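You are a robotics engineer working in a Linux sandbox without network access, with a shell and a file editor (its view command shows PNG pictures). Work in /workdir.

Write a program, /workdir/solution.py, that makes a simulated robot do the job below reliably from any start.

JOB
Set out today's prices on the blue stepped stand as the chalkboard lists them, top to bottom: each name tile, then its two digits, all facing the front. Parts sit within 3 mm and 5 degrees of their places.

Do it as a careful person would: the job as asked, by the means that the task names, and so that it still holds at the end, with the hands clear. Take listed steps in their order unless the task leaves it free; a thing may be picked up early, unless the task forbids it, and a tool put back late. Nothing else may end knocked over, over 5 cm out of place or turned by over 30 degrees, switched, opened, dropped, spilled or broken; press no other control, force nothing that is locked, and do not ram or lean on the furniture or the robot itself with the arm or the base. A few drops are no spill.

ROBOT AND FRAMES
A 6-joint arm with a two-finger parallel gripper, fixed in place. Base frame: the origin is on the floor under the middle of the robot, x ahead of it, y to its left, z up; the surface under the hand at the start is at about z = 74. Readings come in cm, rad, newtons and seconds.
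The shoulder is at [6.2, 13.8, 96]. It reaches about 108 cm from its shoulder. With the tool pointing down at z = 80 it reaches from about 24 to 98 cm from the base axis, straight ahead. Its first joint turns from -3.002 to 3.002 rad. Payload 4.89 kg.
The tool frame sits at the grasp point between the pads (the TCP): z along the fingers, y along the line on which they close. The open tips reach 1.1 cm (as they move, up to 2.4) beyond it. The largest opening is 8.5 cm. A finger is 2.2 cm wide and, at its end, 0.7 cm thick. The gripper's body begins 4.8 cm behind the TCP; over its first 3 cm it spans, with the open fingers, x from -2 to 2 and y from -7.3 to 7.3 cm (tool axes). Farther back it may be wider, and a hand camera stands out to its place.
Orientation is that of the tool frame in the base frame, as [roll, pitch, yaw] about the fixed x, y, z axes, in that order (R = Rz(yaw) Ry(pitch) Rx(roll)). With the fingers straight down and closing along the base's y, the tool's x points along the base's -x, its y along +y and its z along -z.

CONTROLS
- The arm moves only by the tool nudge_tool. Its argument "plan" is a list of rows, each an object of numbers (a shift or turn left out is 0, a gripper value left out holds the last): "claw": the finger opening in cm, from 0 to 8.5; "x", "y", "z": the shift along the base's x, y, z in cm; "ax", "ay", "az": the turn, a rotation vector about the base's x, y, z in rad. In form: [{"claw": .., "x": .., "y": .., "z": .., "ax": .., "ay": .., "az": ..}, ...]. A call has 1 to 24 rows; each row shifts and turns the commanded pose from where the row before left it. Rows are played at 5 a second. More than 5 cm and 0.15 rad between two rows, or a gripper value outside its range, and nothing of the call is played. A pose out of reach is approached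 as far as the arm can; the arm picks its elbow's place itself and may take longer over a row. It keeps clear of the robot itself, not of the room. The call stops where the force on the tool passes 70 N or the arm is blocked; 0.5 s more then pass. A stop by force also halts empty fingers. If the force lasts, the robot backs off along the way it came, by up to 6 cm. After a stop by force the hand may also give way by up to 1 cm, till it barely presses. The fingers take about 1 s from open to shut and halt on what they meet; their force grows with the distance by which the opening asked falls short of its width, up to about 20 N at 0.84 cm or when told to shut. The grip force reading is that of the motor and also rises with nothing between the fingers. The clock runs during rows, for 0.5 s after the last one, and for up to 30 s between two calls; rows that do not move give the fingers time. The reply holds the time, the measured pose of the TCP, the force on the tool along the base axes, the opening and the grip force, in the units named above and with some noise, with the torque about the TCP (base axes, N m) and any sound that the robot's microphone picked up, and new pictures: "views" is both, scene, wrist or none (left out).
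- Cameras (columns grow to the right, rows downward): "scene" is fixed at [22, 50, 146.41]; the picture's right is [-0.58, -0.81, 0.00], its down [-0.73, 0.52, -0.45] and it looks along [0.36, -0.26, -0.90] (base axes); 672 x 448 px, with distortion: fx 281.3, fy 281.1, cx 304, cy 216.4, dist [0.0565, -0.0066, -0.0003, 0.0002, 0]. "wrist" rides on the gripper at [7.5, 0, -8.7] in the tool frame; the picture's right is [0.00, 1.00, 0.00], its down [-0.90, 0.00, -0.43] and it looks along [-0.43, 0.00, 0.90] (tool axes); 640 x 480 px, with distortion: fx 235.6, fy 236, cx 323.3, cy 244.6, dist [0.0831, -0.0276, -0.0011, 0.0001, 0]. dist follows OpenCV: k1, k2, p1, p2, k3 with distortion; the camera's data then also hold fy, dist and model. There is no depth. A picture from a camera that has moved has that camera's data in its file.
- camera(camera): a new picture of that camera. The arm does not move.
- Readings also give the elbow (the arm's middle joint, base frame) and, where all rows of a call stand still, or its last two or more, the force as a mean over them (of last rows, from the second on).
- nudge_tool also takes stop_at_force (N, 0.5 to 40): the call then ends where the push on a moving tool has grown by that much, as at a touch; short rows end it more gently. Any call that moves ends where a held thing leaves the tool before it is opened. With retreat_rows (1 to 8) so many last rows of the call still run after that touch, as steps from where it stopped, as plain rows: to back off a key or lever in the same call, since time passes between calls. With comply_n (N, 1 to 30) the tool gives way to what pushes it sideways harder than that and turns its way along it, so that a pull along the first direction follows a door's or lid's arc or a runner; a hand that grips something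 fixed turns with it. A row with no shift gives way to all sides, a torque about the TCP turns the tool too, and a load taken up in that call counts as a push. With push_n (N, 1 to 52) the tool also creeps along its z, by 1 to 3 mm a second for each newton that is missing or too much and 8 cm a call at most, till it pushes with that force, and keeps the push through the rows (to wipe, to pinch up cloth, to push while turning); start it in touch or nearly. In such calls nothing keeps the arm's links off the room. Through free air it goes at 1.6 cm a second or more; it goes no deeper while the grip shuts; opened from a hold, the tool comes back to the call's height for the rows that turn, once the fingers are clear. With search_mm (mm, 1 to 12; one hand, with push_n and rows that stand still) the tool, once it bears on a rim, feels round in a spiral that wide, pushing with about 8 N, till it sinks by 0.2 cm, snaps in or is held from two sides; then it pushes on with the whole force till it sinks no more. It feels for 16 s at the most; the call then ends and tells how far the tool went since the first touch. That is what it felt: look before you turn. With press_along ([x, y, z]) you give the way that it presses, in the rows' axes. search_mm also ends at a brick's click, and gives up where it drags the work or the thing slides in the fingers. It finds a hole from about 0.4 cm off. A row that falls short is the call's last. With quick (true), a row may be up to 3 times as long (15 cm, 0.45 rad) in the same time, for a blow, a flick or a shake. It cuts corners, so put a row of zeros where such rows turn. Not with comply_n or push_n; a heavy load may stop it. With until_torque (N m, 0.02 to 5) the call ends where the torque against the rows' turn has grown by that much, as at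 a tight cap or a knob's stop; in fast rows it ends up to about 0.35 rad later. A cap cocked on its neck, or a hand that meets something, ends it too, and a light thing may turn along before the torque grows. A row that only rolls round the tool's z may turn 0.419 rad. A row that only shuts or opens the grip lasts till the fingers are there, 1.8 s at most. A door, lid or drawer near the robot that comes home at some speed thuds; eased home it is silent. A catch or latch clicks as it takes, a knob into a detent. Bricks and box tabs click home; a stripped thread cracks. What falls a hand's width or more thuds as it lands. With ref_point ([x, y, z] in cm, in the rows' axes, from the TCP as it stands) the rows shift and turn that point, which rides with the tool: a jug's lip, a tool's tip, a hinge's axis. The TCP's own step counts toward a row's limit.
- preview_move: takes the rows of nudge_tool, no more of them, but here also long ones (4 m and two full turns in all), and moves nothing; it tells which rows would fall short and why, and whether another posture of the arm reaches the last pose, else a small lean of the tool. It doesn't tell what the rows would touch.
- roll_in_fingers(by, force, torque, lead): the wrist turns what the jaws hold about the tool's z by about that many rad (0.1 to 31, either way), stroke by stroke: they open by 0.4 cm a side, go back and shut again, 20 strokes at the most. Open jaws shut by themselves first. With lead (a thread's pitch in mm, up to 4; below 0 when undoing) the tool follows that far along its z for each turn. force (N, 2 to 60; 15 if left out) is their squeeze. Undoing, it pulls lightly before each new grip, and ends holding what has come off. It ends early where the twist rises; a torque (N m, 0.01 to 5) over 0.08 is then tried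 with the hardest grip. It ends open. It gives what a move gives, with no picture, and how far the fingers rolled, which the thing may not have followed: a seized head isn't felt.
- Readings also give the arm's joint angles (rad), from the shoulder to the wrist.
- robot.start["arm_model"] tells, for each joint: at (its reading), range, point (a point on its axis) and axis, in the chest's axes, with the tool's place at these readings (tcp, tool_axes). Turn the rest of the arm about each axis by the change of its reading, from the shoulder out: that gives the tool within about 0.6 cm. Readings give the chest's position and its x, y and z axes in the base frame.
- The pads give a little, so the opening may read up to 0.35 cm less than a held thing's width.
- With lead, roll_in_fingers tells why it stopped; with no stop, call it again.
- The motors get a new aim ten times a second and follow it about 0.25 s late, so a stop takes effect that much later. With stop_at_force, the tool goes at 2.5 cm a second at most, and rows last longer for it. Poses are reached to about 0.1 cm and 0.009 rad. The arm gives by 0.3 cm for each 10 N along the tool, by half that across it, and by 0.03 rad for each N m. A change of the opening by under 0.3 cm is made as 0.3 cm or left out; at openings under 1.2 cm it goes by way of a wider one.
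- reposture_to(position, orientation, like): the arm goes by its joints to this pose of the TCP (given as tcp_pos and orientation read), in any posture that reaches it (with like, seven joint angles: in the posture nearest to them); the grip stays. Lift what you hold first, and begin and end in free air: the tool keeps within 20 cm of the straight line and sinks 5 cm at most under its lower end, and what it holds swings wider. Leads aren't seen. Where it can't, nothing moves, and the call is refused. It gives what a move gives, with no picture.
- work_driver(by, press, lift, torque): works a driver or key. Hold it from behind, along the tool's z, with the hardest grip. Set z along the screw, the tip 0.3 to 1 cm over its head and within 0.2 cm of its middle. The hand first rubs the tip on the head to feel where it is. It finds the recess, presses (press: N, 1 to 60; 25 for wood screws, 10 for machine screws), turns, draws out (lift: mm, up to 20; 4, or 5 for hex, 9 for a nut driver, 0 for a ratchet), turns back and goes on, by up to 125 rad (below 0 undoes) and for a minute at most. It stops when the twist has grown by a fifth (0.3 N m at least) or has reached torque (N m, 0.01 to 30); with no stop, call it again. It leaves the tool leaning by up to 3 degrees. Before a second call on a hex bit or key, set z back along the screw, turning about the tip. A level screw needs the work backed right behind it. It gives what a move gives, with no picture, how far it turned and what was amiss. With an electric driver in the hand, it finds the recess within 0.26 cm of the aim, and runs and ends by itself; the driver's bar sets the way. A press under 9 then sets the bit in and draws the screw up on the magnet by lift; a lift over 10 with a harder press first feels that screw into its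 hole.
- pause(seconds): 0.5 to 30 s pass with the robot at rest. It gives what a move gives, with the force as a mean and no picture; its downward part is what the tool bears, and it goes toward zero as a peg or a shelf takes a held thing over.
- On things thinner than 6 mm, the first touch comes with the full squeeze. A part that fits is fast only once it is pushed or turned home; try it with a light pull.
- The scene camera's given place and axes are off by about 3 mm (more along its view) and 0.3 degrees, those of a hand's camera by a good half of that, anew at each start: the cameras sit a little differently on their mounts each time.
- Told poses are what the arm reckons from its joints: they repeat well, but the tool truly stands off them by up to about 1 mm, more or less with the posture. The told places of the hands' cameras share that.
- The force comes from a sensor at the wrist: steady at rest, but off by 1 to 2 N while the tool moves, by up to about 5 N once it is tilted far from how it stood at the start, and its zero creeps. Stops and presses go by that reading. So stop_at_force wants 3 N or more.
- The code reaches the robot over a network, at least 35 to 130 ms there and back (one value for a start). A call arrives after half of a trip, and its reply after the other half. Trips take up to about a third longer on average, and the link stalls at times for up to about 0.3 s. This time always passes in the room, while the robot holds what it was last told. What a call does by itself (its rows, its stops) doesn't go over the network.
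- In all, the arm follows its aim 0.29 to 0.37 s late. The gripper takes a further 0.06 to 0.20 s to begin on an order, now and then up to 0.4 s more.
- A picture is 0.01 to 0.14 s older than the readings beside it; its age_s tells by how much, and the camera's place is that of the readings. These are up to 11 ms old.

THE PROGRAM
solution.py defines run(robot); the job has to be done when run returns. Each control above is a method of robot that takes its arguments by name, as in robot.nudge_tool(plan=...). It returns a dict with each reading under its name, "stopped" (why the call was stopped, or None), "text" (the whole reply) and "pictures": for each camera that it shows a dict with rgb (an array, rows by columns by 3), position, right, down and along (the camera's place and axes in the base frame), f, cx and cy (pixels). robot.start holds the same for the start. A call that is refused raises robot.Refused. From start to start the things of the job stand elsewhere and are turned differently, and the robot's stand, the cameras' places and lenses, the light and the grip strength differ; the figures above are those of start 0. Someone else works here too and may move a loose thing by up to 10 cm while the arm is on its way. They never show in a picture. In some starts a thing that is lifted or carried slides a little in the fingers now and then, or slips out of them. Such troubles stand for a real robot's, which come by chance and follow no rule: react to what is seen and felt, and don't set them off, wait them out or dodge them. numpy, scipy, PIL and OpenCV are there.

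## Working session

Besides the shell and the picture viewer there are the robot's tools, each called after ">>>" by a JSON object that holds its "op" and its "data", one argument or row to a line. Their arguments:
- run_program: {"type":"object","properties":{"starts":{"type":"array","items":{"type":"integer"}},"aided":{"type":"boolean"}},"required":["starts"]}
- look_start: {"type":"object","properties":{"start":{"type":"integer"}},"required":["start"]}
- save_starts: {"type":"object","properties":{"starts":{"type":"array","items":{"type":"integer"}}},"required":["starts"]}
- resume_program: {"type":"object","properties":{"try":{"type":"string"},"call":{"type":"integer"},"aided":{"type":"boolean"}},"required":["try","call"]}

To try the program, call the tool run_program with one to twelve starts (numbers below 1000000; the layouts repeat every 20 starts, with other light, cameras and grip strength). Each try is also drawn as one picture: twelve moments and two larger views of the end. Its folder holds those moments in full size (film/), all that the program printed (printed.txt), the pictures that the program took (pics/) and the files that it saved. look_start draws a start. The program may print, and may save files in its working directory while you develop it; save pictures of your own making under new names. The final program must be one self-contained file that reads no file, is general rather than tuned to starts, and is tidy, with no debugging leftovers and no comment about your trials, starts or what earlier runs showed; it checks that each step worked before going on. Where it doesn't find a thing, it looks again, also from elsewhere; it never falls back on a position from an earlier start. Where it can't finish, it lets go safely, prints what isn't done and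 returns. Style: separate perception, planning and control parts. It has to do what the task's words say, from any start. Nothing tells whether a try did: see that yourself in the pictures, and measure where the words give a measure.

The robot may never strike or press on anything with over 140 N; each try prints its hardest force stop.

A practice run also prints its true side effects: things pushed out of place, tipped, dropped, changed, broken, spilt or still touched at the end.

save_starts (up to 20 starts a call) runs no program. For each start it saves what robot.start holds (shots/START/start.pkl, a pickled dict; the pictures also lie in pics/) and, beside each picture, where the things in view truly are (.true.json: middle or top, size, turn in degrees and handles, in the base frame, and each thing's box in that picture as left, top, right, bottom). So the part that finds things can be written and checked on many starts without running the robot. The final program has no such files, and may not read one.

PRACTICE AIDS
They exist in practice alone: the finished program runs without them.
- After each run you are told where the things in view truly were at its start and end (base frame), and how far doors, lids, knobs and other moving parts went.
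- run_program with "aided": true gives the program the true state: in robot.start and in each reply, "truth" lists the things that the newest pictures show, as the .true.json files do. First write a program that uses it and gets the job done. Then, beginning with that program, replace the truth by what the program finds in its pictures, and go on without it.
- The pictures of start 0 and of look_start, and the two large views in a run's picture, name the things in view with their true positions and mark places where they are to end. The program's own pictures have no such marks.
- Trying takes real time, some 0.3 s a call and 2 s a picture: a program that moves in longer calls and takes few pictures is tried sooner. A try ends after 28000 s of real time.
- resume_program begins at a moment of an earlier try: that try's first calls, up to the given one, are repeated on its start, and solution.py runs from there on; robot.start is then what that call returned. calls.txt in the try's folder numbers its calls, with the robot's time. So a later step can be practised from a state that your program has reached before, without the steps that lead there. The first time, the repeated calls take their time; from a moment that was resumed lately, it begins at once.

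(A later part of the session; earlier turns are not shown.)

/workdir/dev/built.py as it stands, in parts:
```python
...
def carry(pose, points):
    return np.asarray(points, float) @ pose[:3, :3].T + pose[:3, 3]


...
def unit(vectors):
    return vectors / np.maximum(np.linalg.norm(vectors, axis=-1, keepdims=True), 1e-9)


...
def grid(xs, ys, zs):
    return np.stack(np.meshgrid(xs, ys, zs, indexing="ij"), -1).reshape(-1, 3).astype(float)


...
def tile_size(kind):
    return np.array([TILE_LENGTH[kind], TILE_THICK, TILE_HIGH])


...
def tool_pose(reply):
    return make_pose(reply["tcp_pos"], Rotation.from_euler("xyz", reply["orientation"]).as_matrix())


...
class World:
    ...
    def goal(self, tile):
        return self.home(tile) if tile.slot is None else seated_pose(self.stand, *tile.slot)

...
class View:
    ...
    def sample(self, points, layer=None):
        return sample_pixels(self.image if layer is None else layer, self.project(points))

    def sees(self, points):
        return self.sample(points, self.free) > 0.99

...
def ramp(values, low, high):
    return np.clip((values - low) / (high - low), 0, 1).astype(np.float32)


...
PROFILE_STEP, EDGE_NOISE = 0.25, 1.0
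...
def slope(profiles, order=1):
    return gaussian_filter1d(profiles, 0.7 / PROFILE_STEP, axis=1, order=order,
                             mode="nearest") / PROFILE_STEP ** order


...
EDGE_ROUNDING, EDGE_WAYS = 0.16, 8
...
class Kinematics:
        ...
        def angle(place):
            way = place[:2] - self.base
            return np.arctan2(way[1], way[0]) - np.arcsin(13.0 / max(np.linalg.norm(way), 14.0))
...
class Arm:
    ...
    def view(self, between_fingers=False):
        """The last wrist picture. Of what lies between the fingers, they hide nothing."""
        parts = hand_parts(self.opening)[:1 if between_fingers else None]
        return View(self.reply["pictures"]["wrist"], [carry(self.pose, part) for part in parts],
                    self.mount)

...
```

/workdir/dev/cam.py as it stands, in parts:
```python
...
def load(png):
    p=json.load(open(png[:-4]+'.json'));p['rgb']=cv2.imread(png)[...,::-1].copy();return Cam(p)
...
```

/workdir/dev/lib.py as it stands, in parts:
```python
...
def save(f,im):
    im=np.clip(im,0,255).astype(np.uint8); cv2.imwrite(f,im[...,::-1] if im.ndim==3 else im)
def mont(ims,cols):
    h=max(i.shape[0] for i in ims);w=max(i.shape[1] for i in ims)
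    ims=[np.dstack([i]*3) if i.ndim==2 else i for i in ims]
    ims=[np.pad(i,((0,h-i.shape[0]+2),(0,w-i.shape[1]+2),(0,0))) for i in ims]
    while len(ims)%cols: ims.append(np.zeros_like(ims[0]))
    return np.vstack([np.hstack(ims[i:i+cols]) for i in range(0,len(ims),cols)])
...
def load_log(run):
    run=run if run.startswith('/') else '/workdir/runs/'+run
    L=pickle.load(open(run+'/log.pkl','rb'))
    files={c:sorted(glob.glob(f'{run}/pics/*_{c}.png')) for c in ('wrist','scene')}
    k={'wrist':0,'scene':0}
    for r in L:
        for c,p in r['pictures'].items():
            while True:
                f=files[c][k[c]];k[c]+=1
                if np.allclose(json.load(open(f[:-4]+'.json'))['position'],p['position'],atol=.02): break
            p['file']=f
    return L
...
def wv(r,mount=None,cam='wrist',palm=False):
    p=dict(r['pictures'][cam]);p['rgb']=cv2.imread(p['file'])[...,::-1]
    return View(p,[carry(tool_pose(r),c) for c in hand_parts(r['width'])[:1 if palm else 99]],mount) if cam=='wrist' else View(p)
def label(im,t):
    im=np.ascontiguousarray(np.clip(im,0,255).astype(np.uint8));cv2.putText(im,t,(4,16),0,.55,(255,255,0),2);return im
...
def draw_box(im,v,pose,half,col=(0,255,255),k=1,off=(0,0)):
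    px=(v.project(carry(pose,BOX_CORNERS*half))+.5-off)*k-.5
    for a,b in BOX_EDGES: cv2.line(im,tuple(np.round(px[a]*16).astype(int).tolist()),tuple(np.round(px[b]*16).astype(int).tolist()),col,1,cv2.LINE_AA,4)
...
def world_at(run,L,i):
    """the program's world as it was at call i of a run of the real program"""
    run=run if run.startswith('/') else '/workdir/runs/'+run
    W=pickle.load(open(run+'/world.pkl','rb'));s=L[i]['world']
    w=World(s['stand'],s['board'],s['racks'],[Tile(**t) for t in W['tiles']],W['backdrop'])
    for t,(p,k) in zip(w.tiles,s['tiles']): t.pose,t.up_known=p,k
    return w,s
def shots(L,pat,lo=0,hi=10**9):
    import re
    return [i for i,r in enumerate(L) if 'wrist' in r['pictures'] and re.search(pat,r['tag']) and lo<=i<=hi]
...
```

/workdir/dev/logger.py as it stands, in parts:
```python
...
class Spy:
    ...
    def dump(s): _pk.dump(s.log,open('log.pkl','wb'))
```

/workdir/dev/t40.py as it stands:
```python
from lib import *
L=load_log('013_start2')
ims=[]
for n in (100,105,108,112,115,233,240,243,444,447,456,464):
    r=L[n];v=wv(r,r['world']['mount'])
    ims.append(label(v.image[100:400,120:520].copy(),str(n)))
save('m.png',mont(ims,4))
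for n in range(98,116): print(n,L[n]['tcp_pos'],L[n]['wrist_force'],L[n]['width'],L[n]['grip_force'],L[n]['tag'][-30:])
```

View /workdir/dev/m.png

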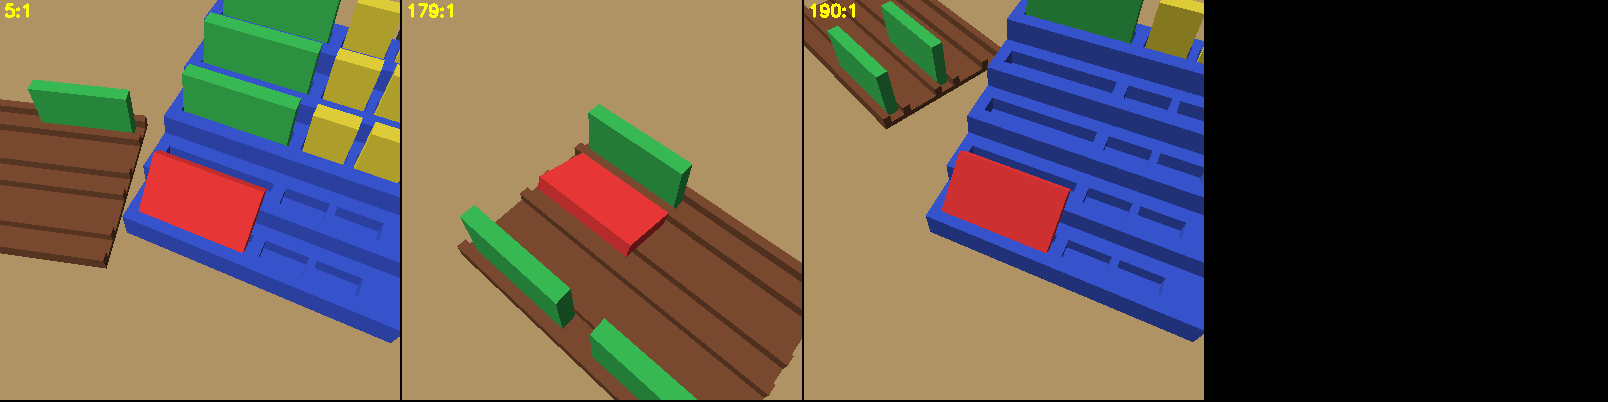

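```bash
cd /workdir/dev; ls ../runs/013_start2/pics/*_wrist.png | wc -l; ls ../runs/013_start2/pics | tail -4; python - <<'E'
import pickle
L=pickle.load(open('/workdir/runs/013_start2/log.pkl','rb'))
print(sum('wrist' in r['pictures'] for r in L))
E
python - <<'E'
import re
s=open('/workdir/dev/lib.py').read()
s=s.replace("""            while True:
                f=files[c][k[c]];k[c]+=1
                if np.allclose(json.load(open(f[:-4]+'.json'))['position'],p['position'],atol=.02): break
            p['file']=f""","""            for j in range(k[c],min(k[c]+6,len(files[c]))):
                f=files[c][j]
                if np.allclose(json.load(open(f[:-4]+'.json'))['position'],p['position'],atol=.02): p['file']=f;k[c]=j+1;break""")
open('/workdir/dev/lib.py','w').write(s)
E
python t40.py
```

```text
238
987_wrist.json
987_wrist.png
996_wrist.json
996_wrist.png
238Traceback (most recent call last):
  File "/workdir/dev/t40.py", line 5, in <module>
    r=L[n];v=wv(r,r['world']['mount'])
             ~~^^^^^^^^^^^^^^^^^^^^^^^
  File "/workdir/dev/lib.py", line 40, in wv
    p=dict(r['pictures'][cam]);p['rgb']=cv2.imread(p['file'])[...,::-1]
                                                   ~^^^^^^^^
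KeyError: 'file'
```

View /workdir/dev/m.png

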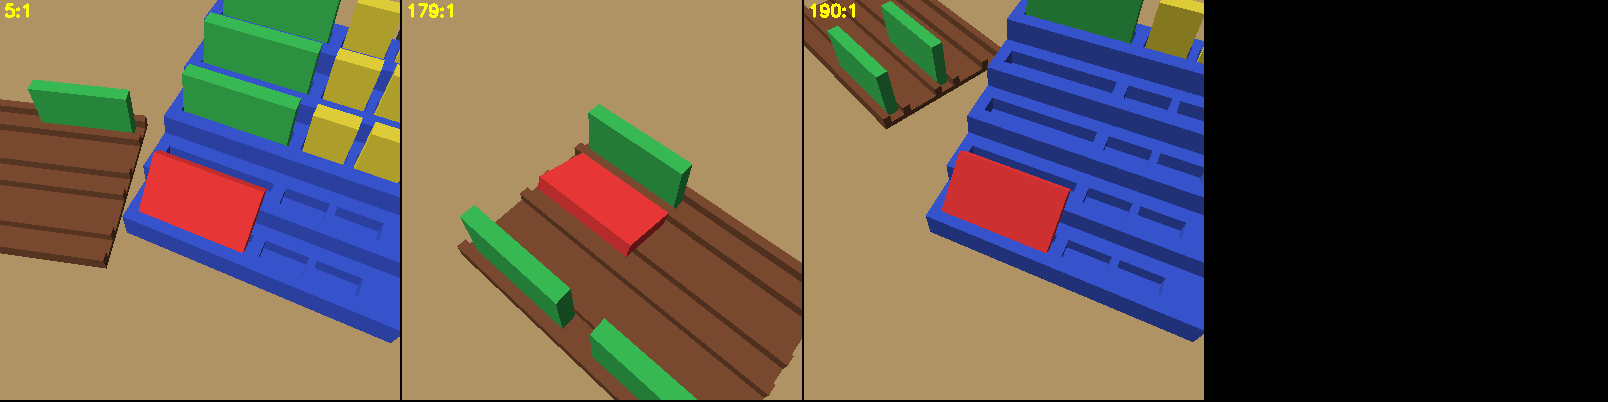

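```bash
cd /workdir/dev; sed -i "s|sorted(glob.glob(f'{run}/pics/\*_{c}.png'))|sorted(glob.glob(f'{run}/pics/*_{c}.png'),key=lambda f:int(os.path.basename(f).split('_')[0]))|" lib.py; python t40.py
```

```text
98 [52.15, 63.75, 88.57] [-0.4, 0.4, -0.7] 1.4 39.8 set_out/bring/take
99 [58.02, 45.58, 92.08] [-0.5, 0.3, -0.1] 1.4 39.5 t/bring/set_down/try_to_set/go
100 [58.02, 45.58, 92.05] [-0.2, 0.6, 0.0] 1.4 39.4 set_down/try_to_set/check_grip
101 [58.11, 45.5, 89.96] [-0.2, 0.3, -0.3] 1.4 39.7 _down/try_to_set/lower/home_in
102 [58.03, 45.49, 90.01] [-0.3, 0.0, 0.0] 1.4 39.9 _down/try_to_set/lower/home_in
103 [58.05, 45.47, 88.8] [-0.2, 0.3, 0.0] 1.4 39.9 ring/set_down/try_to_set/lower
104 [58.06, 45.51, 88.22] [-0.3, 0.6, 1.1] 1.4 39.5 ring/set_down/try_to_set/lower
105 [58.05, 45.51, 88.22] [-0.2, 0.2, 0.8] 1.4 39.8 set_down/try_to_set/check_grip
106 [58.02, 45.5, 90.71] [-0.4, 0.4, -0.6] 1.4 39.7 _out/bring/set_down/try_to_set
107 [58.08, 45.6, 93.27] [0.0, 0.2, -0.6] 1.4 39.9 t/bring/set_down/try_to_set/go
108 [58.08, 45.6, 93.25] [0.2, 0.1, -0.8] 1.4 40.1 set_down/try_to_set/check_grip
109 [58.13, 45.5, 91.08] [-0.4, 0.3, 0.2] 1.4 39.5 _down/try_to_set/lower/home_in
110 [58.13, 45.5, 89.91] [-0.2, 0.1, -0.6] 1.4 40.2 ring/set_down/try_to_set/lower
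111 [58.13, 45.49, 89.48] [-1.0, 0.4, 0.2] 1.4 39.8 ring/set_down/try_to_set/lower
112 [58.13, 45.49, 89.48] [-0.9, 0.0, 0.5] 1.4 39.7 set_down/try_to_set/check_grip
113 [58.13, 45.49, 89.48] [-0.7, 0.2, 0.8] 2.2 0.0 own/release/let_go/set_fingers
114 [58.06, 45.5, 95.56] [-0.7, 0.5, -0.2] 2.2 0.1 /bring/set_down/release/let_go
115 [58.06, 45.52, 95.52] [-0.5, 0.4, -0.1] 2.2 0.0 set_out/bring/set_down/release
```

View /workdir/dev/m.png

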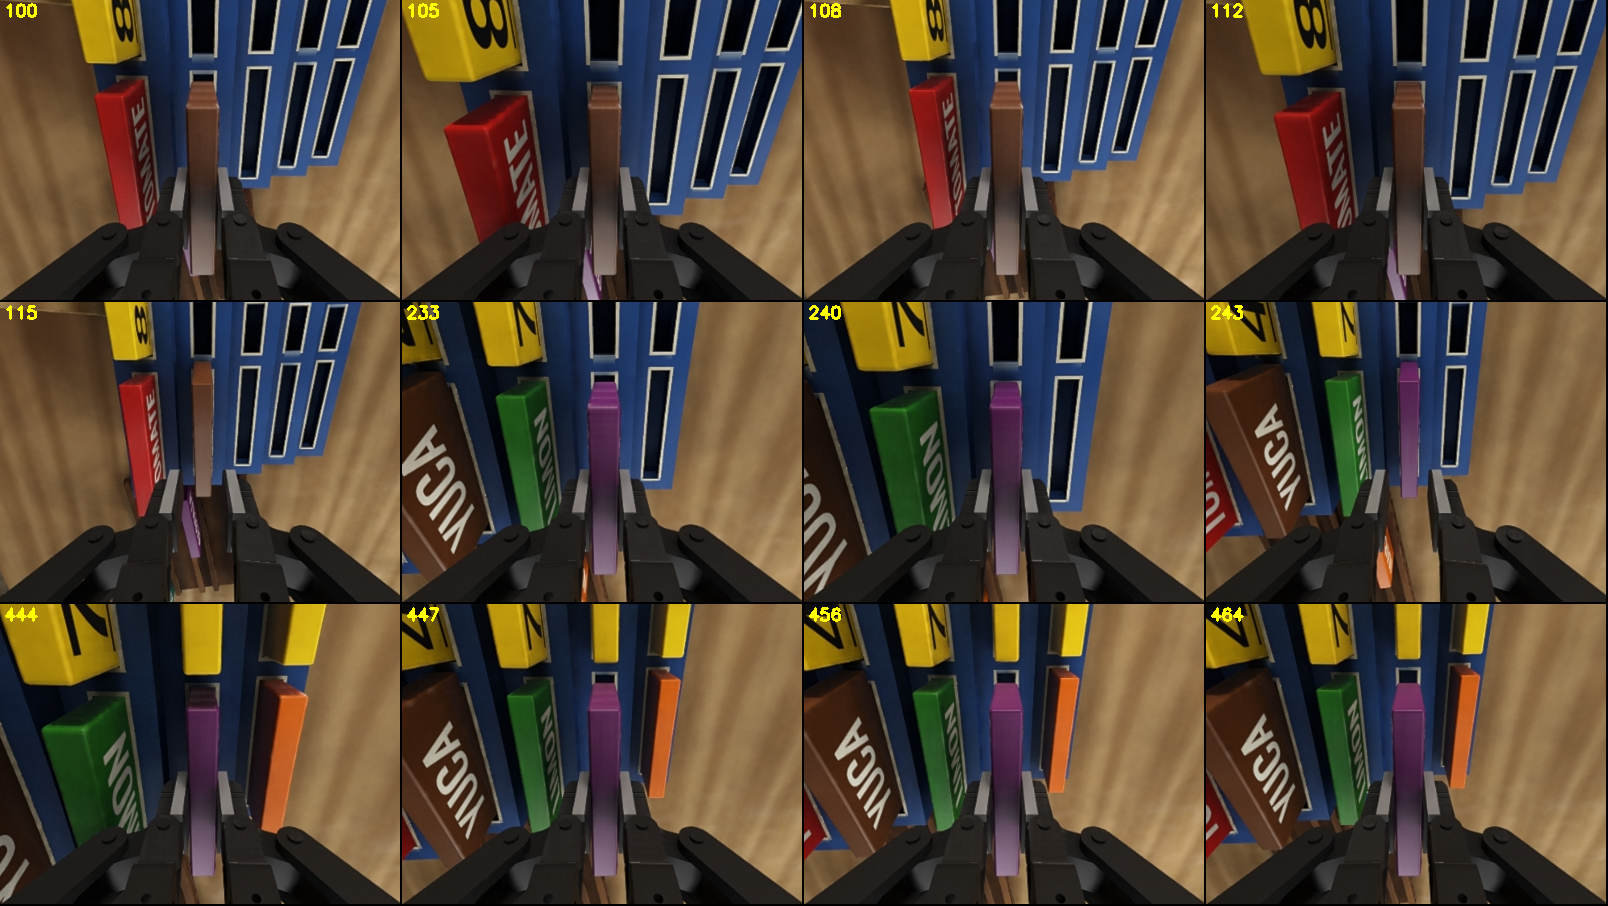

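```bash
cd /workdir/dev; cat > t40.py <<'E'
from lib import *
L=load_log('013_start2')
ims=[]
S=shots(L,'')
for n in (100,105,108,112,233,240):
    r=L[n];v=wv(r,r['world']['mount'])
    nxt=[i for i in S if i>n][0]
    g=L[nxt]['world']['grip']
    pose=tool_pose(r)@np.linalg.inv(g)
    im=cv2.resize(v.image[160:400,295:355].astype(np.uint8),None,fx=4,fy=4,interpolation=cv2.INTER_CUBIC)
    im=np.ascontiguousarray((255*(im/255.)**.7).astype(np.uint8))
    draw_box(im,v,pose,tile_size('name')/2,k=4,off=(295,160))
    ims.append(label(im,str(n)))
    print(n,g[:3,3],np.degrees(np.arcsin(pose[2,0])).round(1),pose[:3,3])
save('m.png',mont(ims,6))
E
python t40.py
```

```text
100 [0.028 0.021 3.1  ] 0.3 [57.992 45.567 88.95 ]
105 [0.061 0.103 3.994] -0.2 [57.915 45.48  84.227]
108 [0.125 0.072 4.13 ] -0.9 [57.898 45.686 89.123]
112 [0.215 0.058 4.037] 1.3 [57.994 45.532 85.439]
233 [-0.146  0.043  4.349] -2.5 [51.666 39.371 83.318]
240 [-0.125  0.074  4.293] 1.4 [51.795 39.197 80.712]
```

View /workdir/dev/m.png

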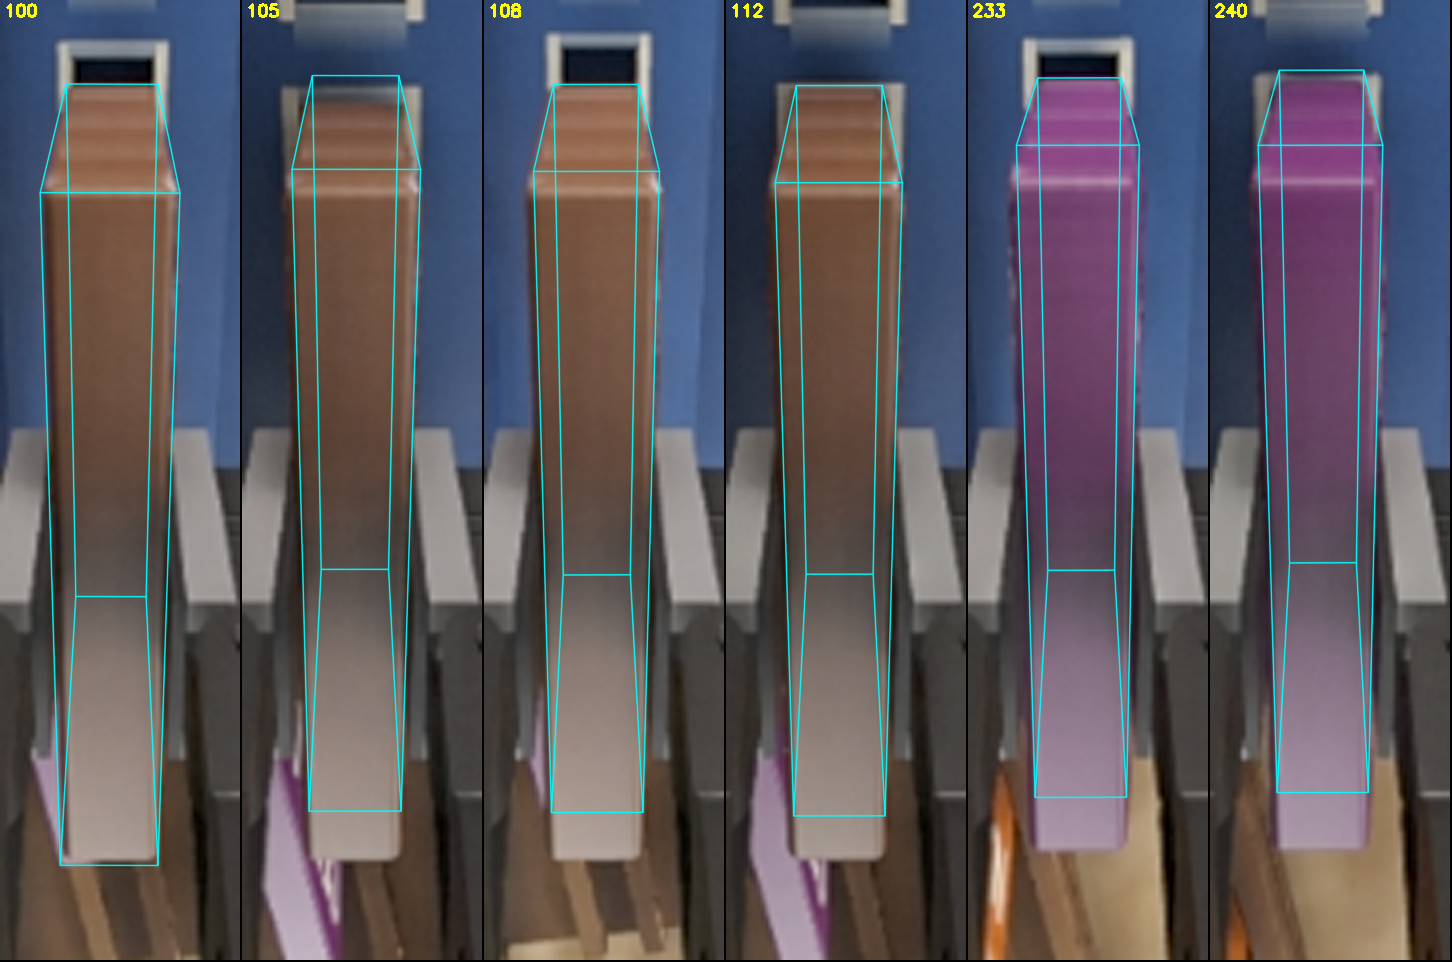

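```bash
cd /workdir/dev; cat t34.py; sed -n 95,241p ../src/20_views.py
```

```text
from lib import *
from multiprocessing import Pool
def job(run):
    L=load_log(run);out=[];rnd=np.random.default_rng(1)
    w0,s0=world_at(run,L,shots(L,'confirm|take')[0])
    G=[wv(L[i],s0['mount']) for i in shots(L,'read_rack')]
    paints=[paint_colours(G[:3] if t.kind=='name' else G[-3:],t,w0) for t in w0.tiles]
    for i in shots(L,'check_grip'):
        w,s=world_at(run,L,i)
        for t,p in zip(w.tiles,paints): t.paint=p
        t=w.tiles[s['cur']];v=wv(L[i],s['mount'],palm=True);tool=tool_pose(L[i])
        if abs(L[i]['width']-1.3)>.3 or abs(s['grip'][2,2])<.9 or 'lower' in L[i-1]['tag']: continue
        e=tool@np.linalg.inv(s['grip'])
        f=track_tile([v],t,e,w,gripped_wander(s['grip']),SAGS)
        if f.share<.68 or not agree(f.pose,e,.15,2): continue
        c=np.array([rnd.normal(0,.15),0,rnd.uniform(-.3,.9),0,rnd.normal(0,.08),0])
        g=track_tile([v],t,perturbed(f.pose,c),w,gripped_wander(s['grip']),SAGS)
        foot=(0,0,-2.8);err=np.linalg.norm(carry(g.pose,foot)-carry(f.pose,foot))
        if err>.15:
            k=3 if t.kind=='digit' else 1;im,o=crop(v,carry(tool,(0,0,2.5)),195//k,k);im=np.ascontiguousarray(im)
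            draw_box(im,v,f.pose,t.half,(0,255,0),k,o);draw_box(im,v,g.pose,t.half,(255,0,0),k,o);d=(np.linalg.inv(f.pose)@g.pose)[:3,3]*10
            save(f'/tmp/bad_{run}_{i}.png',label(im[:,70:320],f'{f.matched} {g.matched} x{d[0]:.1f} z{d[2]:.1f} c{c[2]*10:.0f}'))
        out.append((t.kind=='name',err*10,np.degrees(turned(g.pose,f.pose)),g.share,g.good,not f.good))
    return out
if __name__=='__main__':
    runs=sorted(os.path.basename(r) for r in glob.glob('/workdir/runs/01[01]_*'))
    R=np.array(sum(Pool(2).map(job,runs),[]),float)
    for k in(1,0):
        A=R[R[:,0]==k];print(k,len(A),'err',np.percentile(A[:,1],[50,75,90,100]).round(1),'rot',np.percentile(A[:,2],[50,75,90,100]).round(1),'>1.5mm',(A[:,1]>1.5).sum(),'bad',A[:,5].sum())


def search_pose(views, layers, template, z, middle, reach, yaws, cell):
    """Best upright pose at height z for a template, a list of (points, weights).

    Each view's layer is laid on the levels of the template's points, so that trying all places
    at one yaw is a sum of shifted maps. Returns the score and the pose.
    """
    points = np.vstack([group for group, _ in template])
    weights = np.concatenate([np.full(len(group), weight / len(group))
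                              for group, weight in template])
    border = int(np.linalg.norm(points[:, :2], axis=1).max() / cell) + 2
    count = 2 * int(reach / cell) + 1
    offsets = (np.arange(count + 2 * border) - border - count // 2) * cell
    levels, level_of = np.unique(np.round(points[:, 2], 1), return_inverse=True)
    maps = []
    for level in levels:
        plane = level_points(middle[0] + offsets, middle[1] + offsets, z + level)
        total = sum(view.sample(plane, layer * view.free) for view, layer in zip(views, layers))
        seen = sum(view.sample(plane, view.free) for view in views)
        maps.append(total / np.maximum(seen, 1.0))
    best = (-np.inf, None)
    for yaw in yaws:
        cells = np.round(points @ turn("z", yaw).T / cell).astype(int)[:, :2] + border
        score = np.zeros((count, count), np.float32)
        for (i, j), level, weight in zip(cells, level_of, weights):
            score += np.float32(weight) * maps[level][j:j + count, i:i + count]
        row, column = np.unravel_index(score.argmax(), score.shape)
        if score[row, column] > best[0]:
            best = (float(score[row, column]), upright(middle[0] + offsets[border + column],
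                                                       middle[1] + offsets[border + row], z, yaw))
    return best


def rectangle_marks(centre, first, second, half_sizes, spacing, keep=0.85):
    """Points on a rectangle's sides, with the sides' directions and outward normals."""
    marks = []
    for along, across, (half, off) in ((first, second, half_sizes),
                                       (second, first, half_sizes[::-1])):
        steps = np.linspace(-keep, keep, max(3, int(2 * half / spacing))) * half
        for side in (-1, 1):
            marks += [(centre + t * along + side * off * across, along, side * across)
                      for t in steps]
    return np.array(marks)


PROFILE_STEP, EDGE_NOISE = 0.25, 1.0
MOUNT_SLACK = [0.2] * 3 + [0.004] * 3


def edge_profiles(view, marks, span):
    """The picture across each mark, from inside to outside, `span` pixels either way."""
    pixels = view.project(marks[:, 0])
    along = unit(view.project(marks[:, 0] + 0.05 * marks[:, 1]) - pixels)
    normals = np.c_[-along[:, 1], along[:, 0]]
    outward = view.project(marks[:, 0] + 0.05 * marks[:, 2]) - pixels
    normals *= np.where((normals * outward).sum(1) < 0, -1, 1)[:, None]
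    offsets = np.arange(-span, span + 0.01, PROFILE_STEP)
    lines = pixels[:, None] + offsets[None, :, None] * normals[:, None]
    profiles = sum(sample_pixels(view.image, lines + shift * along[:, None], cv2.INTER_CUBIC)
                   for shift in (-1, 0, 1)) / 3
    return profiles, sample_pixels(view.free, lines) > 0.99, offsets, pixels, normals


def find_edges(view, marks, span, respond, least):
    """For each mark, the place near it where `respond` peaks. Returns found, pixels, normals."""
    profiles, seen, offsets, pixels, normals = edge_profiles(view, marks, span + 2.5)
    response = respond(profiles)
    clear = maximum_filter(~seen, size=(1, int(3 / PROFILE_STEP))) == 0
    peaks = (response >= np.roll(response, 1, 1)) & (response > np.roll(response, -1, 1))
    usable = peaks & clear & (np.abs(offsets) <= span) & (response > least)
    ranked = np.where(usable, np.sqrt(np.abs(response)) * np.exp(-0.5 * (offsets / span) ** 2), 0)
    rows, at = np.arange(len(marks)), ranked.argmax(1).clip(1, len(offsets) - 2)
    before, peak, after = (response[rows, at + k] for k in (-1, 0, 1))
    fine = 0.5 * (before - after) / np.minimum(before - 2 * peak + after, -1e-9)
    found = np.where(clear[:, len(offsets) // 2], ranked.max(1) > 0, -1)
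    return found, pixels + (offsets[at] + fine.clip(-1, 1) * PROFILE_STEP)[:, None] * normals, normals


def slope(profiles, order=1):
    return gaussian_filter1d(profiles, 0.7 / PROFILE_STEP, axis=1, order=order,
                             mode="nearest") / PROFILE_STEP ** order


def carry_marks(pose, marks):
    return np.stack([carry(pose, marks[:, 0]), marks[:, 1] @ pose[:3, :3].T,
                     marks[:, 2] @ pose[:3, :3].T], 1)


@dataclass
class Fit:
    pose: np.ndarray
    matched: int            # marks that lie on an edge
    seen: int               # marks in sight
    mount: np.ndarray = None
    fill: float = 1.0       # how well the paint inside the outline agrees, from -1 to 1

    @property
    def share(self):
        return self.matched / max(self.seen, 1)

    @property
    def good(self):
        return self.matched >= 12 and self.fill > 0 and self.share > 0.6 - 0.25 * self.fill


def fit_pose(views, pose, marks_for, respond, least, spans, slack, mount=None):
    """Move a pose till its marks lie on the pictures' edges.

    marks_for(view, pose) gives the marks in the thing's frame. `slack` says how far the pose
    may move along and about each of its axes. With `mount`, the hand camera's mounting is
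    fitted too.
    """
    slack = np.r_[slack, [] if mount is None else MOUNT_SLACK]
    loose = np.flatnonzero(slack)
    change = np.r_[np.zeros(6), [] if mount is None else mount]

    def placed(values):
        change[loose] = values * slack[loose]
        if mount is not None:
            for view in views:
                view.set_mount(change[6:])
        return perturbed(pose, change[:6])

    def misses(values):
        now = placed(values)
        return np.concatenate([((view.project(carry(now, marks[:, 0])) - pixels) * normals).sum(1)
                               for view, marks, (_, pixels, normals) in zip(views, sets, edges)])

    values = change[loose] / slack[loose]
    for span in spans:
        now = placed(values)
        sets = [marks_for(view, now) for view in views]
        edges = [find_edges(view, carry_marks(now, marks), span, respond, least)
                 for view, marks in zip(views, sets)]
        found = np.concatenate([edge[0] for edge in edges])
        errors = misses(values)
        slopes = np.array([misses(values + 0.01 * way) - errors for way in np.eye(len(loose))]).T * 100
        step = np.zeros(len(loose))
        for scale in span * np.array([0.8, 0.5, 0.3, 0.2, 0.2, 0.2]):
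            trust = (found == 1) / (1 + ((errors + slopes @ step) / scale) ** 2) ** 2
            weighted = slopes.T * trust / EDGE_NOISE ** 2
            step = -np.linalg.solve(weighted @ slopes + np.eye(len(loose)), weighted @ errors + values)
        values = values + step
    matched = (found == 1) & (np.abs(misses(values)) < 0.8)
    return Fit(placed(values), int(matched.sum()), int((found >= 0).sum()),
               None if mount is None else change[6:].copy())
```

```bash
cd /workdir/dev; sed -n 1,95p ../src/20_views.py; cat ../src/50_reading.py
```

```text
# =============================================================================================
# Perception: pictures, pose search and edge fitting
# =============================================================================================

class View:
    """A picture and its camera. `mount` corrects the told place of a hand camera."""

    def __init__(self, picture, hidden_by=(), mount=None):
        self.image = np.asarray(picture["rgb"], np.float32)
        axes = np.array([picture["right"], picture["down"], picture["along"]], float).T
        self.told = make_pose(picture["position"], Rotation.from_matrix(axes).as_matrix())
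        self.focal = np.array([picture["f"], picture.get("fy", picture["f"])], float)
        self.centre = np.array([picture["cx"], picture["cy"]], float)
        self.dist = np.array(picture.get("dist", np.zeros(5)), float)
        self.set_mount(np.zeros(6) if mount is None else mount)
        self.free = np.ones(self.image.shape[:2], np.float32)
        for corners in hidden_by:
            self.hide(corners, margin=2)

    def set_mount(self, mount):
        self.pose = perturbed(self.told, mount)
        self.eye = self.pose[:3, 3]

    def project(self, points):
        local = (np.asarray(points, float) - self.eye) @ self.pose[:3, :3]
        ideal = local[..., :2] / np.maximum(local[..., 2:], 1e-3)
        x, y = ideal[..., 0], ideal[..., 1]
        k1, k2, p1, p2, k3 = self.dist
        r2 = np.minimum(x * x + y * y, 3.0)
        gain = 1 + r2 * (k1 + r2 * (k2 + r2 * k3))
        x, y = np.clip(x, -9, 9), np.clip(y, -9, 9)
        bent = np.stack([x * gain + 2 * p1 * x * y + p2 * (r2 + 2 * x * x),
                         y * gain + 2 * p2 * x * y + p1 * (r2 + 2 * y * y)], -1)
        return bent * self.focal + self.centre

    def rays(self, pixels):
        matrix = np.array([[self.focal[0], 0, self.centre[0]],
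                           [0, self.focal[1], self.centre[1]], [0, 0, 1]])
        ideal = cv2.undistortPoints(np.asarray(pixels, float).reshape(-1, 1, 2), matrix, self.dist)
        return np.c_[ideal[:, 0], np.ones(len(ideal))] @ self.pose[:3, :3].T

    def on_level(self, pixels, z):
        rays = self.rays(pixels)
        return self.eye + rays * (z - self.eye[2]) / np.minimum(rays[:, 2:], -1e-3)

    def pixel_grid(self, step):
        rows, columns = (np.arange((step - 1) / 2, size, step) for size in self.free.shape)
        return np.stack(np.meshgrid(columns, rows), -1)

    def outline(self, points):
        return cv2.convexHull(np.round(self.project(points)).astype(np.int32))

    def hide(self, corners, margin=1):
        """Mark what lies behind this convex body as unseen."""
        hull = self.outline(corners)
        cv2.fillConvexPoly(self.free, hull, 0)
        cv2.polylines(self.free, [hull], True, 0, 2 * margin + 1)

    def sample(self, points, layer=None):
        return sample_pixels(self.image if layer is None else layer, self.project(points))

    def sees(self, points):
        return self.sample(points, self.free) > 0.99

    def in_sight(self, points, boxes):
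        return boxes.first_hit(self.eye, points - self.eye) > 1


def sample_pixels(layer, pixels, blend=cv2.INTER_LINEAR):
    shape = pixels.shape[:-1]
    count = pixels.size // 2
    table = np.resize(pixels.astype(np.float32), (count // 256 + 1, 256, 2))
    values = cv2.remap(layer, table, None, blend).reshape((-1,) + layer.shape[2:])
    return values[:count].reshape(shape + layer.shape[2:])


def plane_points(pose, xs, zs, y=0.0):
    """Points of an upright plane of a thing, laid out as a picture read from the front."""
    x, z = np.meshgrid(xs, zs)
    return carry(pose, np.stack([x, np.full_like(x, y), z], -1))


def level_points(xs, ys, z):
    x, y = np.meshgrid(xs, ys)
    return np.stack([x, y, np.full_like(x, z)], -1)


def ramp(values, low, high):
    return np.clip((values - low) / (high - low), 0, 1).astype(np.float32)


ALL_ROUND = np.radians(np.arange(-180, 180, 5))
WORK_MIDDLE, WORK_REACH = (65.0, 5.0), 70.0



# =============================================================================================
# Perception: reading the board and the tiles
# =============================================================================================

INK_CELL = 0.1
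HALF_TURNS = [make_pose(rotation=np.diag(signs)) for signs in
              ((1, 1, 1), (-1, 1, -1), (-1, -1, 1), (1, -1, -1))]


def face_picture(views, pose, half, solid):
    """The front of a thing, put together from the views that show it best, and where it shows."""
    xs, zs = (np.arange(INK_CELL / 2 - size, size, INK_CELL) for size in (half[0], half[2]))
    points = plane_points(pose, xs, -zs, -half[1])
    total, weights = np.zeros(points.shape), np.zeros(points.shape[:2])
    for view in views:
        way = view.eye - pose[:3, 3]
        sharpness = -unit(way) @ pose[:3, 1] * view.focal[0] / np.linalg.norm(way)
        if sharpness > 2.0:
            shown = view.sees(points) & view.in_sight(points.reshape(-1, 3), solid).reshape(weights.shape)
            total += view.sample(points) * (shown * sharpness ** 4)[..., None]
            weights += shown * sharpness ** 4
    return (total / np.maximum(weights, 1e-6)[..., None]).astype(np.float32), weights > 0


def tile_ink(views, tile, pose, world):
    """The ink on the side of a tile that this pose calls its front; NaN where it is unseen."""
    picture, shown = face_picture(views, pose, tile.half, world.boxes(tile).grown(0.05))
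    shown[:3], shown[-3:], shown[:, :3], shown[:, -3:] = False, False, False, False
    if shown.mean() < 0.3:
        return np.full(shown.shape, np.nan)
    light = np.sqrt(cv2.cvtColor(picture, cv2.COLOR_RGB2GRAY))
    inked = np.where(shown, light if tile.kind == "name" else -light, np.inf)
    kernel = np.ones((45, 3) if tile.kind == "name" else (13, 13))
    ink = np.where(shown, inked, 0) - np.where(shown, cv2.morphologyEx(inked, cv2.MORPH_OPEN, kernel), 0)
    return np.where(shown, ramp(ink / max(np.percentile(ink[shown], 95), 3.0), 0.2, 0.8), np.nan)


def ink_likeness(first, second):
    """From 0 to 1, how alike two ink pictures are where both are seen, give or take a shift."""
    def likeness(shift):
        moved = np.roll(second, shift, (0, 1))
        both = ~np.isnan(first + moved)
        a, b = (cv2.GaussianBlur(np.where(both, ink, 0), (0, 0), 1.2) for ink in (first, moved))
        return float((a * b).sum() / np.sqrt(((a * a).sum() + 8) * ((b * b).sum() + 8)))

    return max(likeness(shift) for shift in product(range(-2, 3), repeat=2))


def shows_print(views, tile, world):
    """Whether a tile's own print, and no other, is seen where its pose has it."""
    ink = tile_ink(views, tile, tile.pose, world)
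    best = max(ink_likeness(ink, other.print) for other in world.tiles if other.kind == tile.kind)
    return ink_likeness(ink, tile.print) > max(0.7, best - 0.04)


def identify(views, tile, world):
    """The tile that is really where this one is thought to be: itself, unless the print differs."""
    inks = [tile_ink(views, tile, tile.pose @ half_turn, world) for half_turn in HALF_TURNS]
    likeness = {other: max(ink_likeness(ink, other.print) for ink in inks)
                for other in world.tiles if other.kind == tile.kind}
    best = max(likeness.values())
    if best < max(0.85, likeness[tile] + 0.07):
        return tile
    return min((other for other in likeness if likeness[other] > best - 0.04),
               key=lambda other: 0 if other.pose is None else apart(other.pose, tile.pose))


def orient_tile(views, tile, pose, world):
    """The half turn of a pose that puts the print in its place, and whether the print showed it.

    Without a print to see, the front is taken to be the side that shows least.
    """
    poses = [pose @ half_turn for half_turn in HALF_TURNS]
    inks = [tile_ink(views, tile, option, world) for option in poses]
    likeness = np.array([ink_likeness(ink, tile.print) for ink in inks])
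    second, best = np.argsort(likeness)[-2:]
    if likeness[best] > 0.55:
        return poses[best], likeness[best] - likeness[second] > 0.1
    hidden = [np.isnan(ink).mean() + 0.01 * option[2, 2] for ink, option in zip(inks, poses)]
    return poses[np.argmax(hidden)], False


def runs_of(flags):
    steps = np.diff(np.r_[0, flags, 0].astype(int))
    return list(zip(np.flatnonzero(steps == 1), np.flatnonzero(steps == -1)))


def lettering(ink):
    """The tallest line of an ink picture, cut close, or None."""
    ink = np.nan_to_num(ink)
    lines = runs_of((ink > 0.5).any(1))
    top, bottom = max(lines, key=lambda line: line[1] - line[0], default=(0, 0))
    if bottom - top < 1.5 / INK_CELL:
        return None
    columns = np.flatnonzero((ink[top:bottom] > 0.5).any(0))
    return ink[top:bottom, columns[0]:columns[-1] + 1]


def read_board(views, world):
    """The lettering of each line's name and two digits, top to bottom, or None."""
    half = np.array([SLATE_WIDE / 2 - 1, 0, SLATE_HIGH / 2 - 0.7])
    solid = STAND_BOXES.at(world.stand).grown(0.3)
    picture, shown = face_picture(views, slate_pose(world.board), half, solid)
    grey = picture.min(2)
    chalk = np.where(shown, grey - np.median(grey[shown]), 0) if shown.mean() > 0.9 else 0 * grey
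    ink = ramp(chalk / max(np.percentile(chalk, 96), 20), 0.25, 0.75)
    split = int(0.68 * ink.shape[1])
    lines = [line for line in runs_of((ink[:, split:] > 0.5).any(1))
             if line[1] - line[0] > 2.0 / INK_CELL][-STEPS:]
    entries = []
    for top, bottom in lines:
        name, price = (lettering(part) for part in np.hsplit(ink[top - 3:bottom + 3], [split]))
        if name is None or price is None:
            return None
        third = price.shape[1] // 3
        gap = third + int(price.sum(0)[third:-third].argmin())
        entries.append([name, lettering(price[:, :gap]), lettering(price[:, gap:])])
    complete = len(entries) == STEPS and all(part is not None for line in entries for part in line)
    return entries if complete else None


def lettering_difference(first, second, kind):
    """How far two letterings differ, from 0 up; their columns may stretch to meet."""
    wide = 96 if kind == "name" else 20
    a, b = (cv2.GaussianBlur(cv2.resize(ink.astype(np.float32), (wide, 24)), (0, 0), 1.2,
                             borderType=cv2.BORDER_CONSTANT).T for ink in (first, second))
    a, b = ((ink - ink.mean()) / (ink.std() + 1e-3) for ink in (a, b))
    costs = ((a[:, None] - b[None]) ** 2).mean(2)
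    totals = np.full((wide + 1, wide + 1), np.inf)
    totals[0, 0] = 0
    band = wide // 10
    for i in range(wide):
        for j in range(max(0, i - band), min(wide, i + band + 1)):
            totals[i + 1, j + 1] = costs[i, j] + min(totals[i, j] + costs[i, j],
                                                     totals[i, j + 1] + 0.3, totals[i + 1, j] + 0.3)
    return float(totals[-1, -1] / (2 * wide))


def match_tiles(entries, tiles):
    """Which tile shows what each slot needs, as {(step, column): tile}; None where in doubt."""
    chosen = {}
    for kind in TILE_LENGTH:
        slots = [(step, column) for step, column in ALL_SLOTS if SLOTS[column][0] == kind]
        legible = [tile for tile in tiles if tile.kind == kind and lettering(tile.print) is not None]
        if len(legible) < len(slots):
            return None
        costs = np.array([[lettering_difference(entries[STEPS - 1 - step][column],
                                                lettering(tile.print), kind) for tile in legible]
                          for step, column in slots])
        rows, columns = linear_sum_assignment(costs)
        if (costs[rows, columns] > np.minimum(costs.min(1) + 0.25, 0.6)).any():
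            return None
        chosen.update({slots[row]: legible[column] for row, column in zip(rows, columns)})
    return chosen
```

```bash
cd /workdir/dev; cat > t41.py <<'E'
from lib import *
runs=sorted(os.path.basename(r) for r in glob.glob('/workdir/runs/*') if os.path.exists(r+'/world.pkl') and os.path.basename(r)[:3] in('009','010','011','013'))
for run in runs:
    L=load_log(run);S=shots(L,'');o=[]
    for i in shots(L,'check_grip'):
        if 'lower' not in L[i-1]['tag']: continue
        w,s=world_at(run,L,i);t=w.tiles[s['cur']]
        if t.slot is None or np.linalg.norm(w.goal(t)[:2,3]-L[i]['tcp_pos'][:2])>2: continue
        true=L[i]['tcp_pos'][2]-w.goal(t)[2,3]-3.3
        nx=[j for j in S if j>i]
        g2=L[nx[0]]['world']['grip'] if nx else s['grip']
        o.append((true*10,(s['grip'][2,3]-3.3)*10,(g2[2,3]-3.3)*10,i,t.kind[0]))
    print(run,' '.join(f'{k}{a:.0f}' if max(abs(a-b),abs(a-c))<2.5 else f'[{i}:{k}{a:.0f}|{b:.0f}|{c:.0f}]' for a,b,c,i,k in o))
E
python t41.py
```

```text
009_start0 n-0 d0 d-0 n0 d-0 d0 n-0 d-1 d-0 n0 d1 d-0 n-0 d-0 d-0
010_start18 n-0 d-1 d0 n-0 d-1 d-0 n0 d-0 d-0 n-1 d-1 d5 n-0 d-0 d0
010_start4 n1 d0 d-0 n-1 d-0 d-1 n-0 d0 d-1 [223:n-1|-1|1] d-0 d-1 n-1 d-0 d-0
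010_start6 n-0 d0 d-0 n-1 d0 d-0 n-0 d0 d-0 n0 d0 d-1 n-0 d0 d-1
011_start1 n1 d0 d-0 n-0 d-1 d-0 n-0 d-0 d-0 n-1 d-1 d0 n-1 d-0 d-0
011_start11 n-1 d0 d-0 n-1 d-0 d0 n-1 d5 d0 d-0 d-0 n-1 d-0 d0
011_start13 n-1 [62:d0|-1|-6] [71:d-0|-1|-6] d-0 d0 n0 d-0 d-0 n-1 d2 n0 d0 d-0 n-0 d-0 d7
011_start2 n0 d-0 d0 n7 d1 d-0 d-0 d-0 n-1 d-1 d-0 n6 d-0 d-1
011_start3 n5 d-0 d-1 n0 d0 d-1 n-0 d5 [242:d5|1|2] n-0 d-0 d0 n-0 d0 d-0
011_start5 n-1 d-1 d-0 n-1 d-1 d-0 n-1 d0 d-0 n-0 d0 d0 n-0 d-0 d-0
013_start11 n-0 d3 d-0 n-1 d-0 d-0 n-1 d-0 d1 [233:n2|5|8] [274:n-0|-1|6] [281:n-0|-1|4] d-0 d-1 d-1 d0
013_start2 [41:n-0|-1|6] n0 d-0 d-0 [105:n-1|-2|7] [112:n12|8|7] d1 [146:d-1|-2|2] [162:d-1|-2|5] d-1 n-0 d-0 d-0 n11 d1 d-0 [361:n-0|-1|5] [369:n-0|-1|4] d-0 d0 [444:n-0|-2|8] n3 n1
013_start7 [42:n2|1|8] [49:n1|1|7] [56:n2|1|8] n2 d0 d4 [118:n-0|0|-4] d0 d-0 [175:n0|0|8] [188:n12|9|0] n5 d-0 d-0 n-1 d1 [295:d3|-0|3] [313:n-0|-1|5] [323:n3|6|7] d-0 d3
013_start8 n-1 d0 d0 n1 d0 d-0 [163:n0|-1|6] [173:n0|-2|5] [182:n0|-2|6] n0 d-0 d-0 [239:n2|5|8] n0 d0 d-0 n0 d-0 d0
```

```bash
cd /workdir/dev; cat > slide.py <<'E'
from lib import *
def slide_in_grip(view, tile, expected, closing, solid, dbg=None):
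    plane = [(closing + 1) % 3, (closing + 2) % 3]
    eye = carry(np.linalg.inv(expected), view.eye)
    sight = -complex(*eye[plane])
    pixel = 1 / view.focal[1]
    bearings = np.arange(-0.9, 0.9, PROFILE_STEP * pixel)
    ends = abs(sight) * unit(np.array([1.0]))[0] * sight / abs(sight) * np.exp(1j * bearings) - sight
    points = np.zeros((len(bearings), 7, 3))
    points[..., plane] = np.stack([ends.real, ends.imag], -1)[:, None]
    points[..., closing] = np.linspace(-0.4, 0.4, 7)
    points = carry(expected, points)
    profile = view.sample(points).mean(1)
    change = np.linalg.norm(slope(profile[None]), axis=2)[0] * view.sees(points).all(1)
    peaks = change * (change >= maximum_filter(change, 5))
    strength = peaks / (peaks + 8)
    near = lambda layer, width: gaussian_filter1d(layer, width / PROFILE_STEP) * width / PROFILE_STEP * 2.5
    outer, inner = near(strength, 0.8), near(strength, 1.6)
    clutter = np.cumsum(ramp(peaks, 5, 20))
    steps = grid(np.arange(-1.5, 1.51, 0.04), np.arange(-1.5, 1.51, 0.04), np.arange(-0.4, 0.401, 0.008))
    half = tile.half[plane] - EDGE_ROUNDING
    corners = np.array([complex(a, b) for a, b in product(*zip(-half, half))])
    ways = (corners * np.exp(1j * steps[:, 2:]) + steps[:, :1] + 1j * steps[:, 1:2] + sight)
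    angles, ranges = np.angle(ways / sight), np.abs(ways)
    def index(angle):
        return np.round((angle - bearings[0]) / (PROFILE_STEP * pixel)).astype(int).clip(0, len(bearings) - 1)
    first, last = (angles - EDGE_ROUNDING / ranges).min(1), (angles + EDGE_ROUNDING / ranges).max(1)
    nearest = ranges.argmin(1)
    ridge = np.take_along_axis(angles, nearest[:, None], 1)[:, 0]
    if dbg is not None: dbg.update(profile=profile,change=change,points=points)
    return None
E
cat > t42.py <<'E'
from slide import *
import matplotlib; matplotlib.use('Agg')
E
python -c "import matplotlib; print(matplotlib.__version__)"
cat > mkset.py <<'E'
from lib import *
runs=sorted(os.path.basename(r) for r in glob.glob('/workdir/runs/*') if os.path.exists(r+'/world.pkl') and os.path.basename(r)[:3]>='009' and os.path.basename(r)[:3]!='012')
D=[]
for run in runs:
    L=load_log(run);C=shots(L,'check_grip')
    for k,i in enumerate(C):
        w,s=world_at(run,L,i);t=w.tiles[s['cur']]
        seated='lower' in L[i-1]['tag']
        j=i if seated else C[k+1] if k+1<len(C) and 'lower' in L[C[k+1]-1]['tag'] and C[k+1]-i<9 else None
        true=None
        if j and t.slot and np.linalg.norm(w.goal(t)[:2,3]-L[j]['tcp_pos'][:2])<2:
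            true=L[j]['tcp_pos'][2]-w.goal(t)[2,3]-3.3
            if true>.9: true-=1.4
        D.append((run,i,seated,true,t.kind))
pickle.dump(D,open('gripset.pkl','wb'));print(len(D),sum(d[3] is not None for d in D))
E
python mkset.py
cat > t42.py <<'E'
from slide import *
D=pickle.load(open('gripset.pkl','rb'));logs={}
rnd=np.random.default_rng(int(sys.argv[1]));ims=[]
P=[d for d in D if d[3] is not None and not d[2]]
for kind in('name','digit'):
  Q=[d for d in P if d[4]==kind]
  for k in rnd.choice(len(Q),14,replace=False):
    run,i,_,true,_=Q[k];L=logs.setdefault(run,None) or load_log(run);logs[run]=L
    v=wv(L[i],L[i]['world']['mount'],palm=True)
    im=v.image[160:400,297:353] if kind=='name' else v.image[205:355,297:353]
    im=cv2.resize(im,None,fx=2,fy=2,interpolation=cv2.INTER_CUBIC)
    ims.append(label(im,f'{true*10:.0f}'))
save('m.png',np.vstack([mont(ims[:14],14),mont(ims[14:],14)]))
E
python t42.py 0
```

```text
544 456Traceback (most recent call last):
  File "<string>", line 1, in <module>
    import matplotlib; print(matplotlib.__version__)
    ^^^^^^^^^^^^^^^^^
ModuleNotFoundError: No module named 'matplotlib'
```

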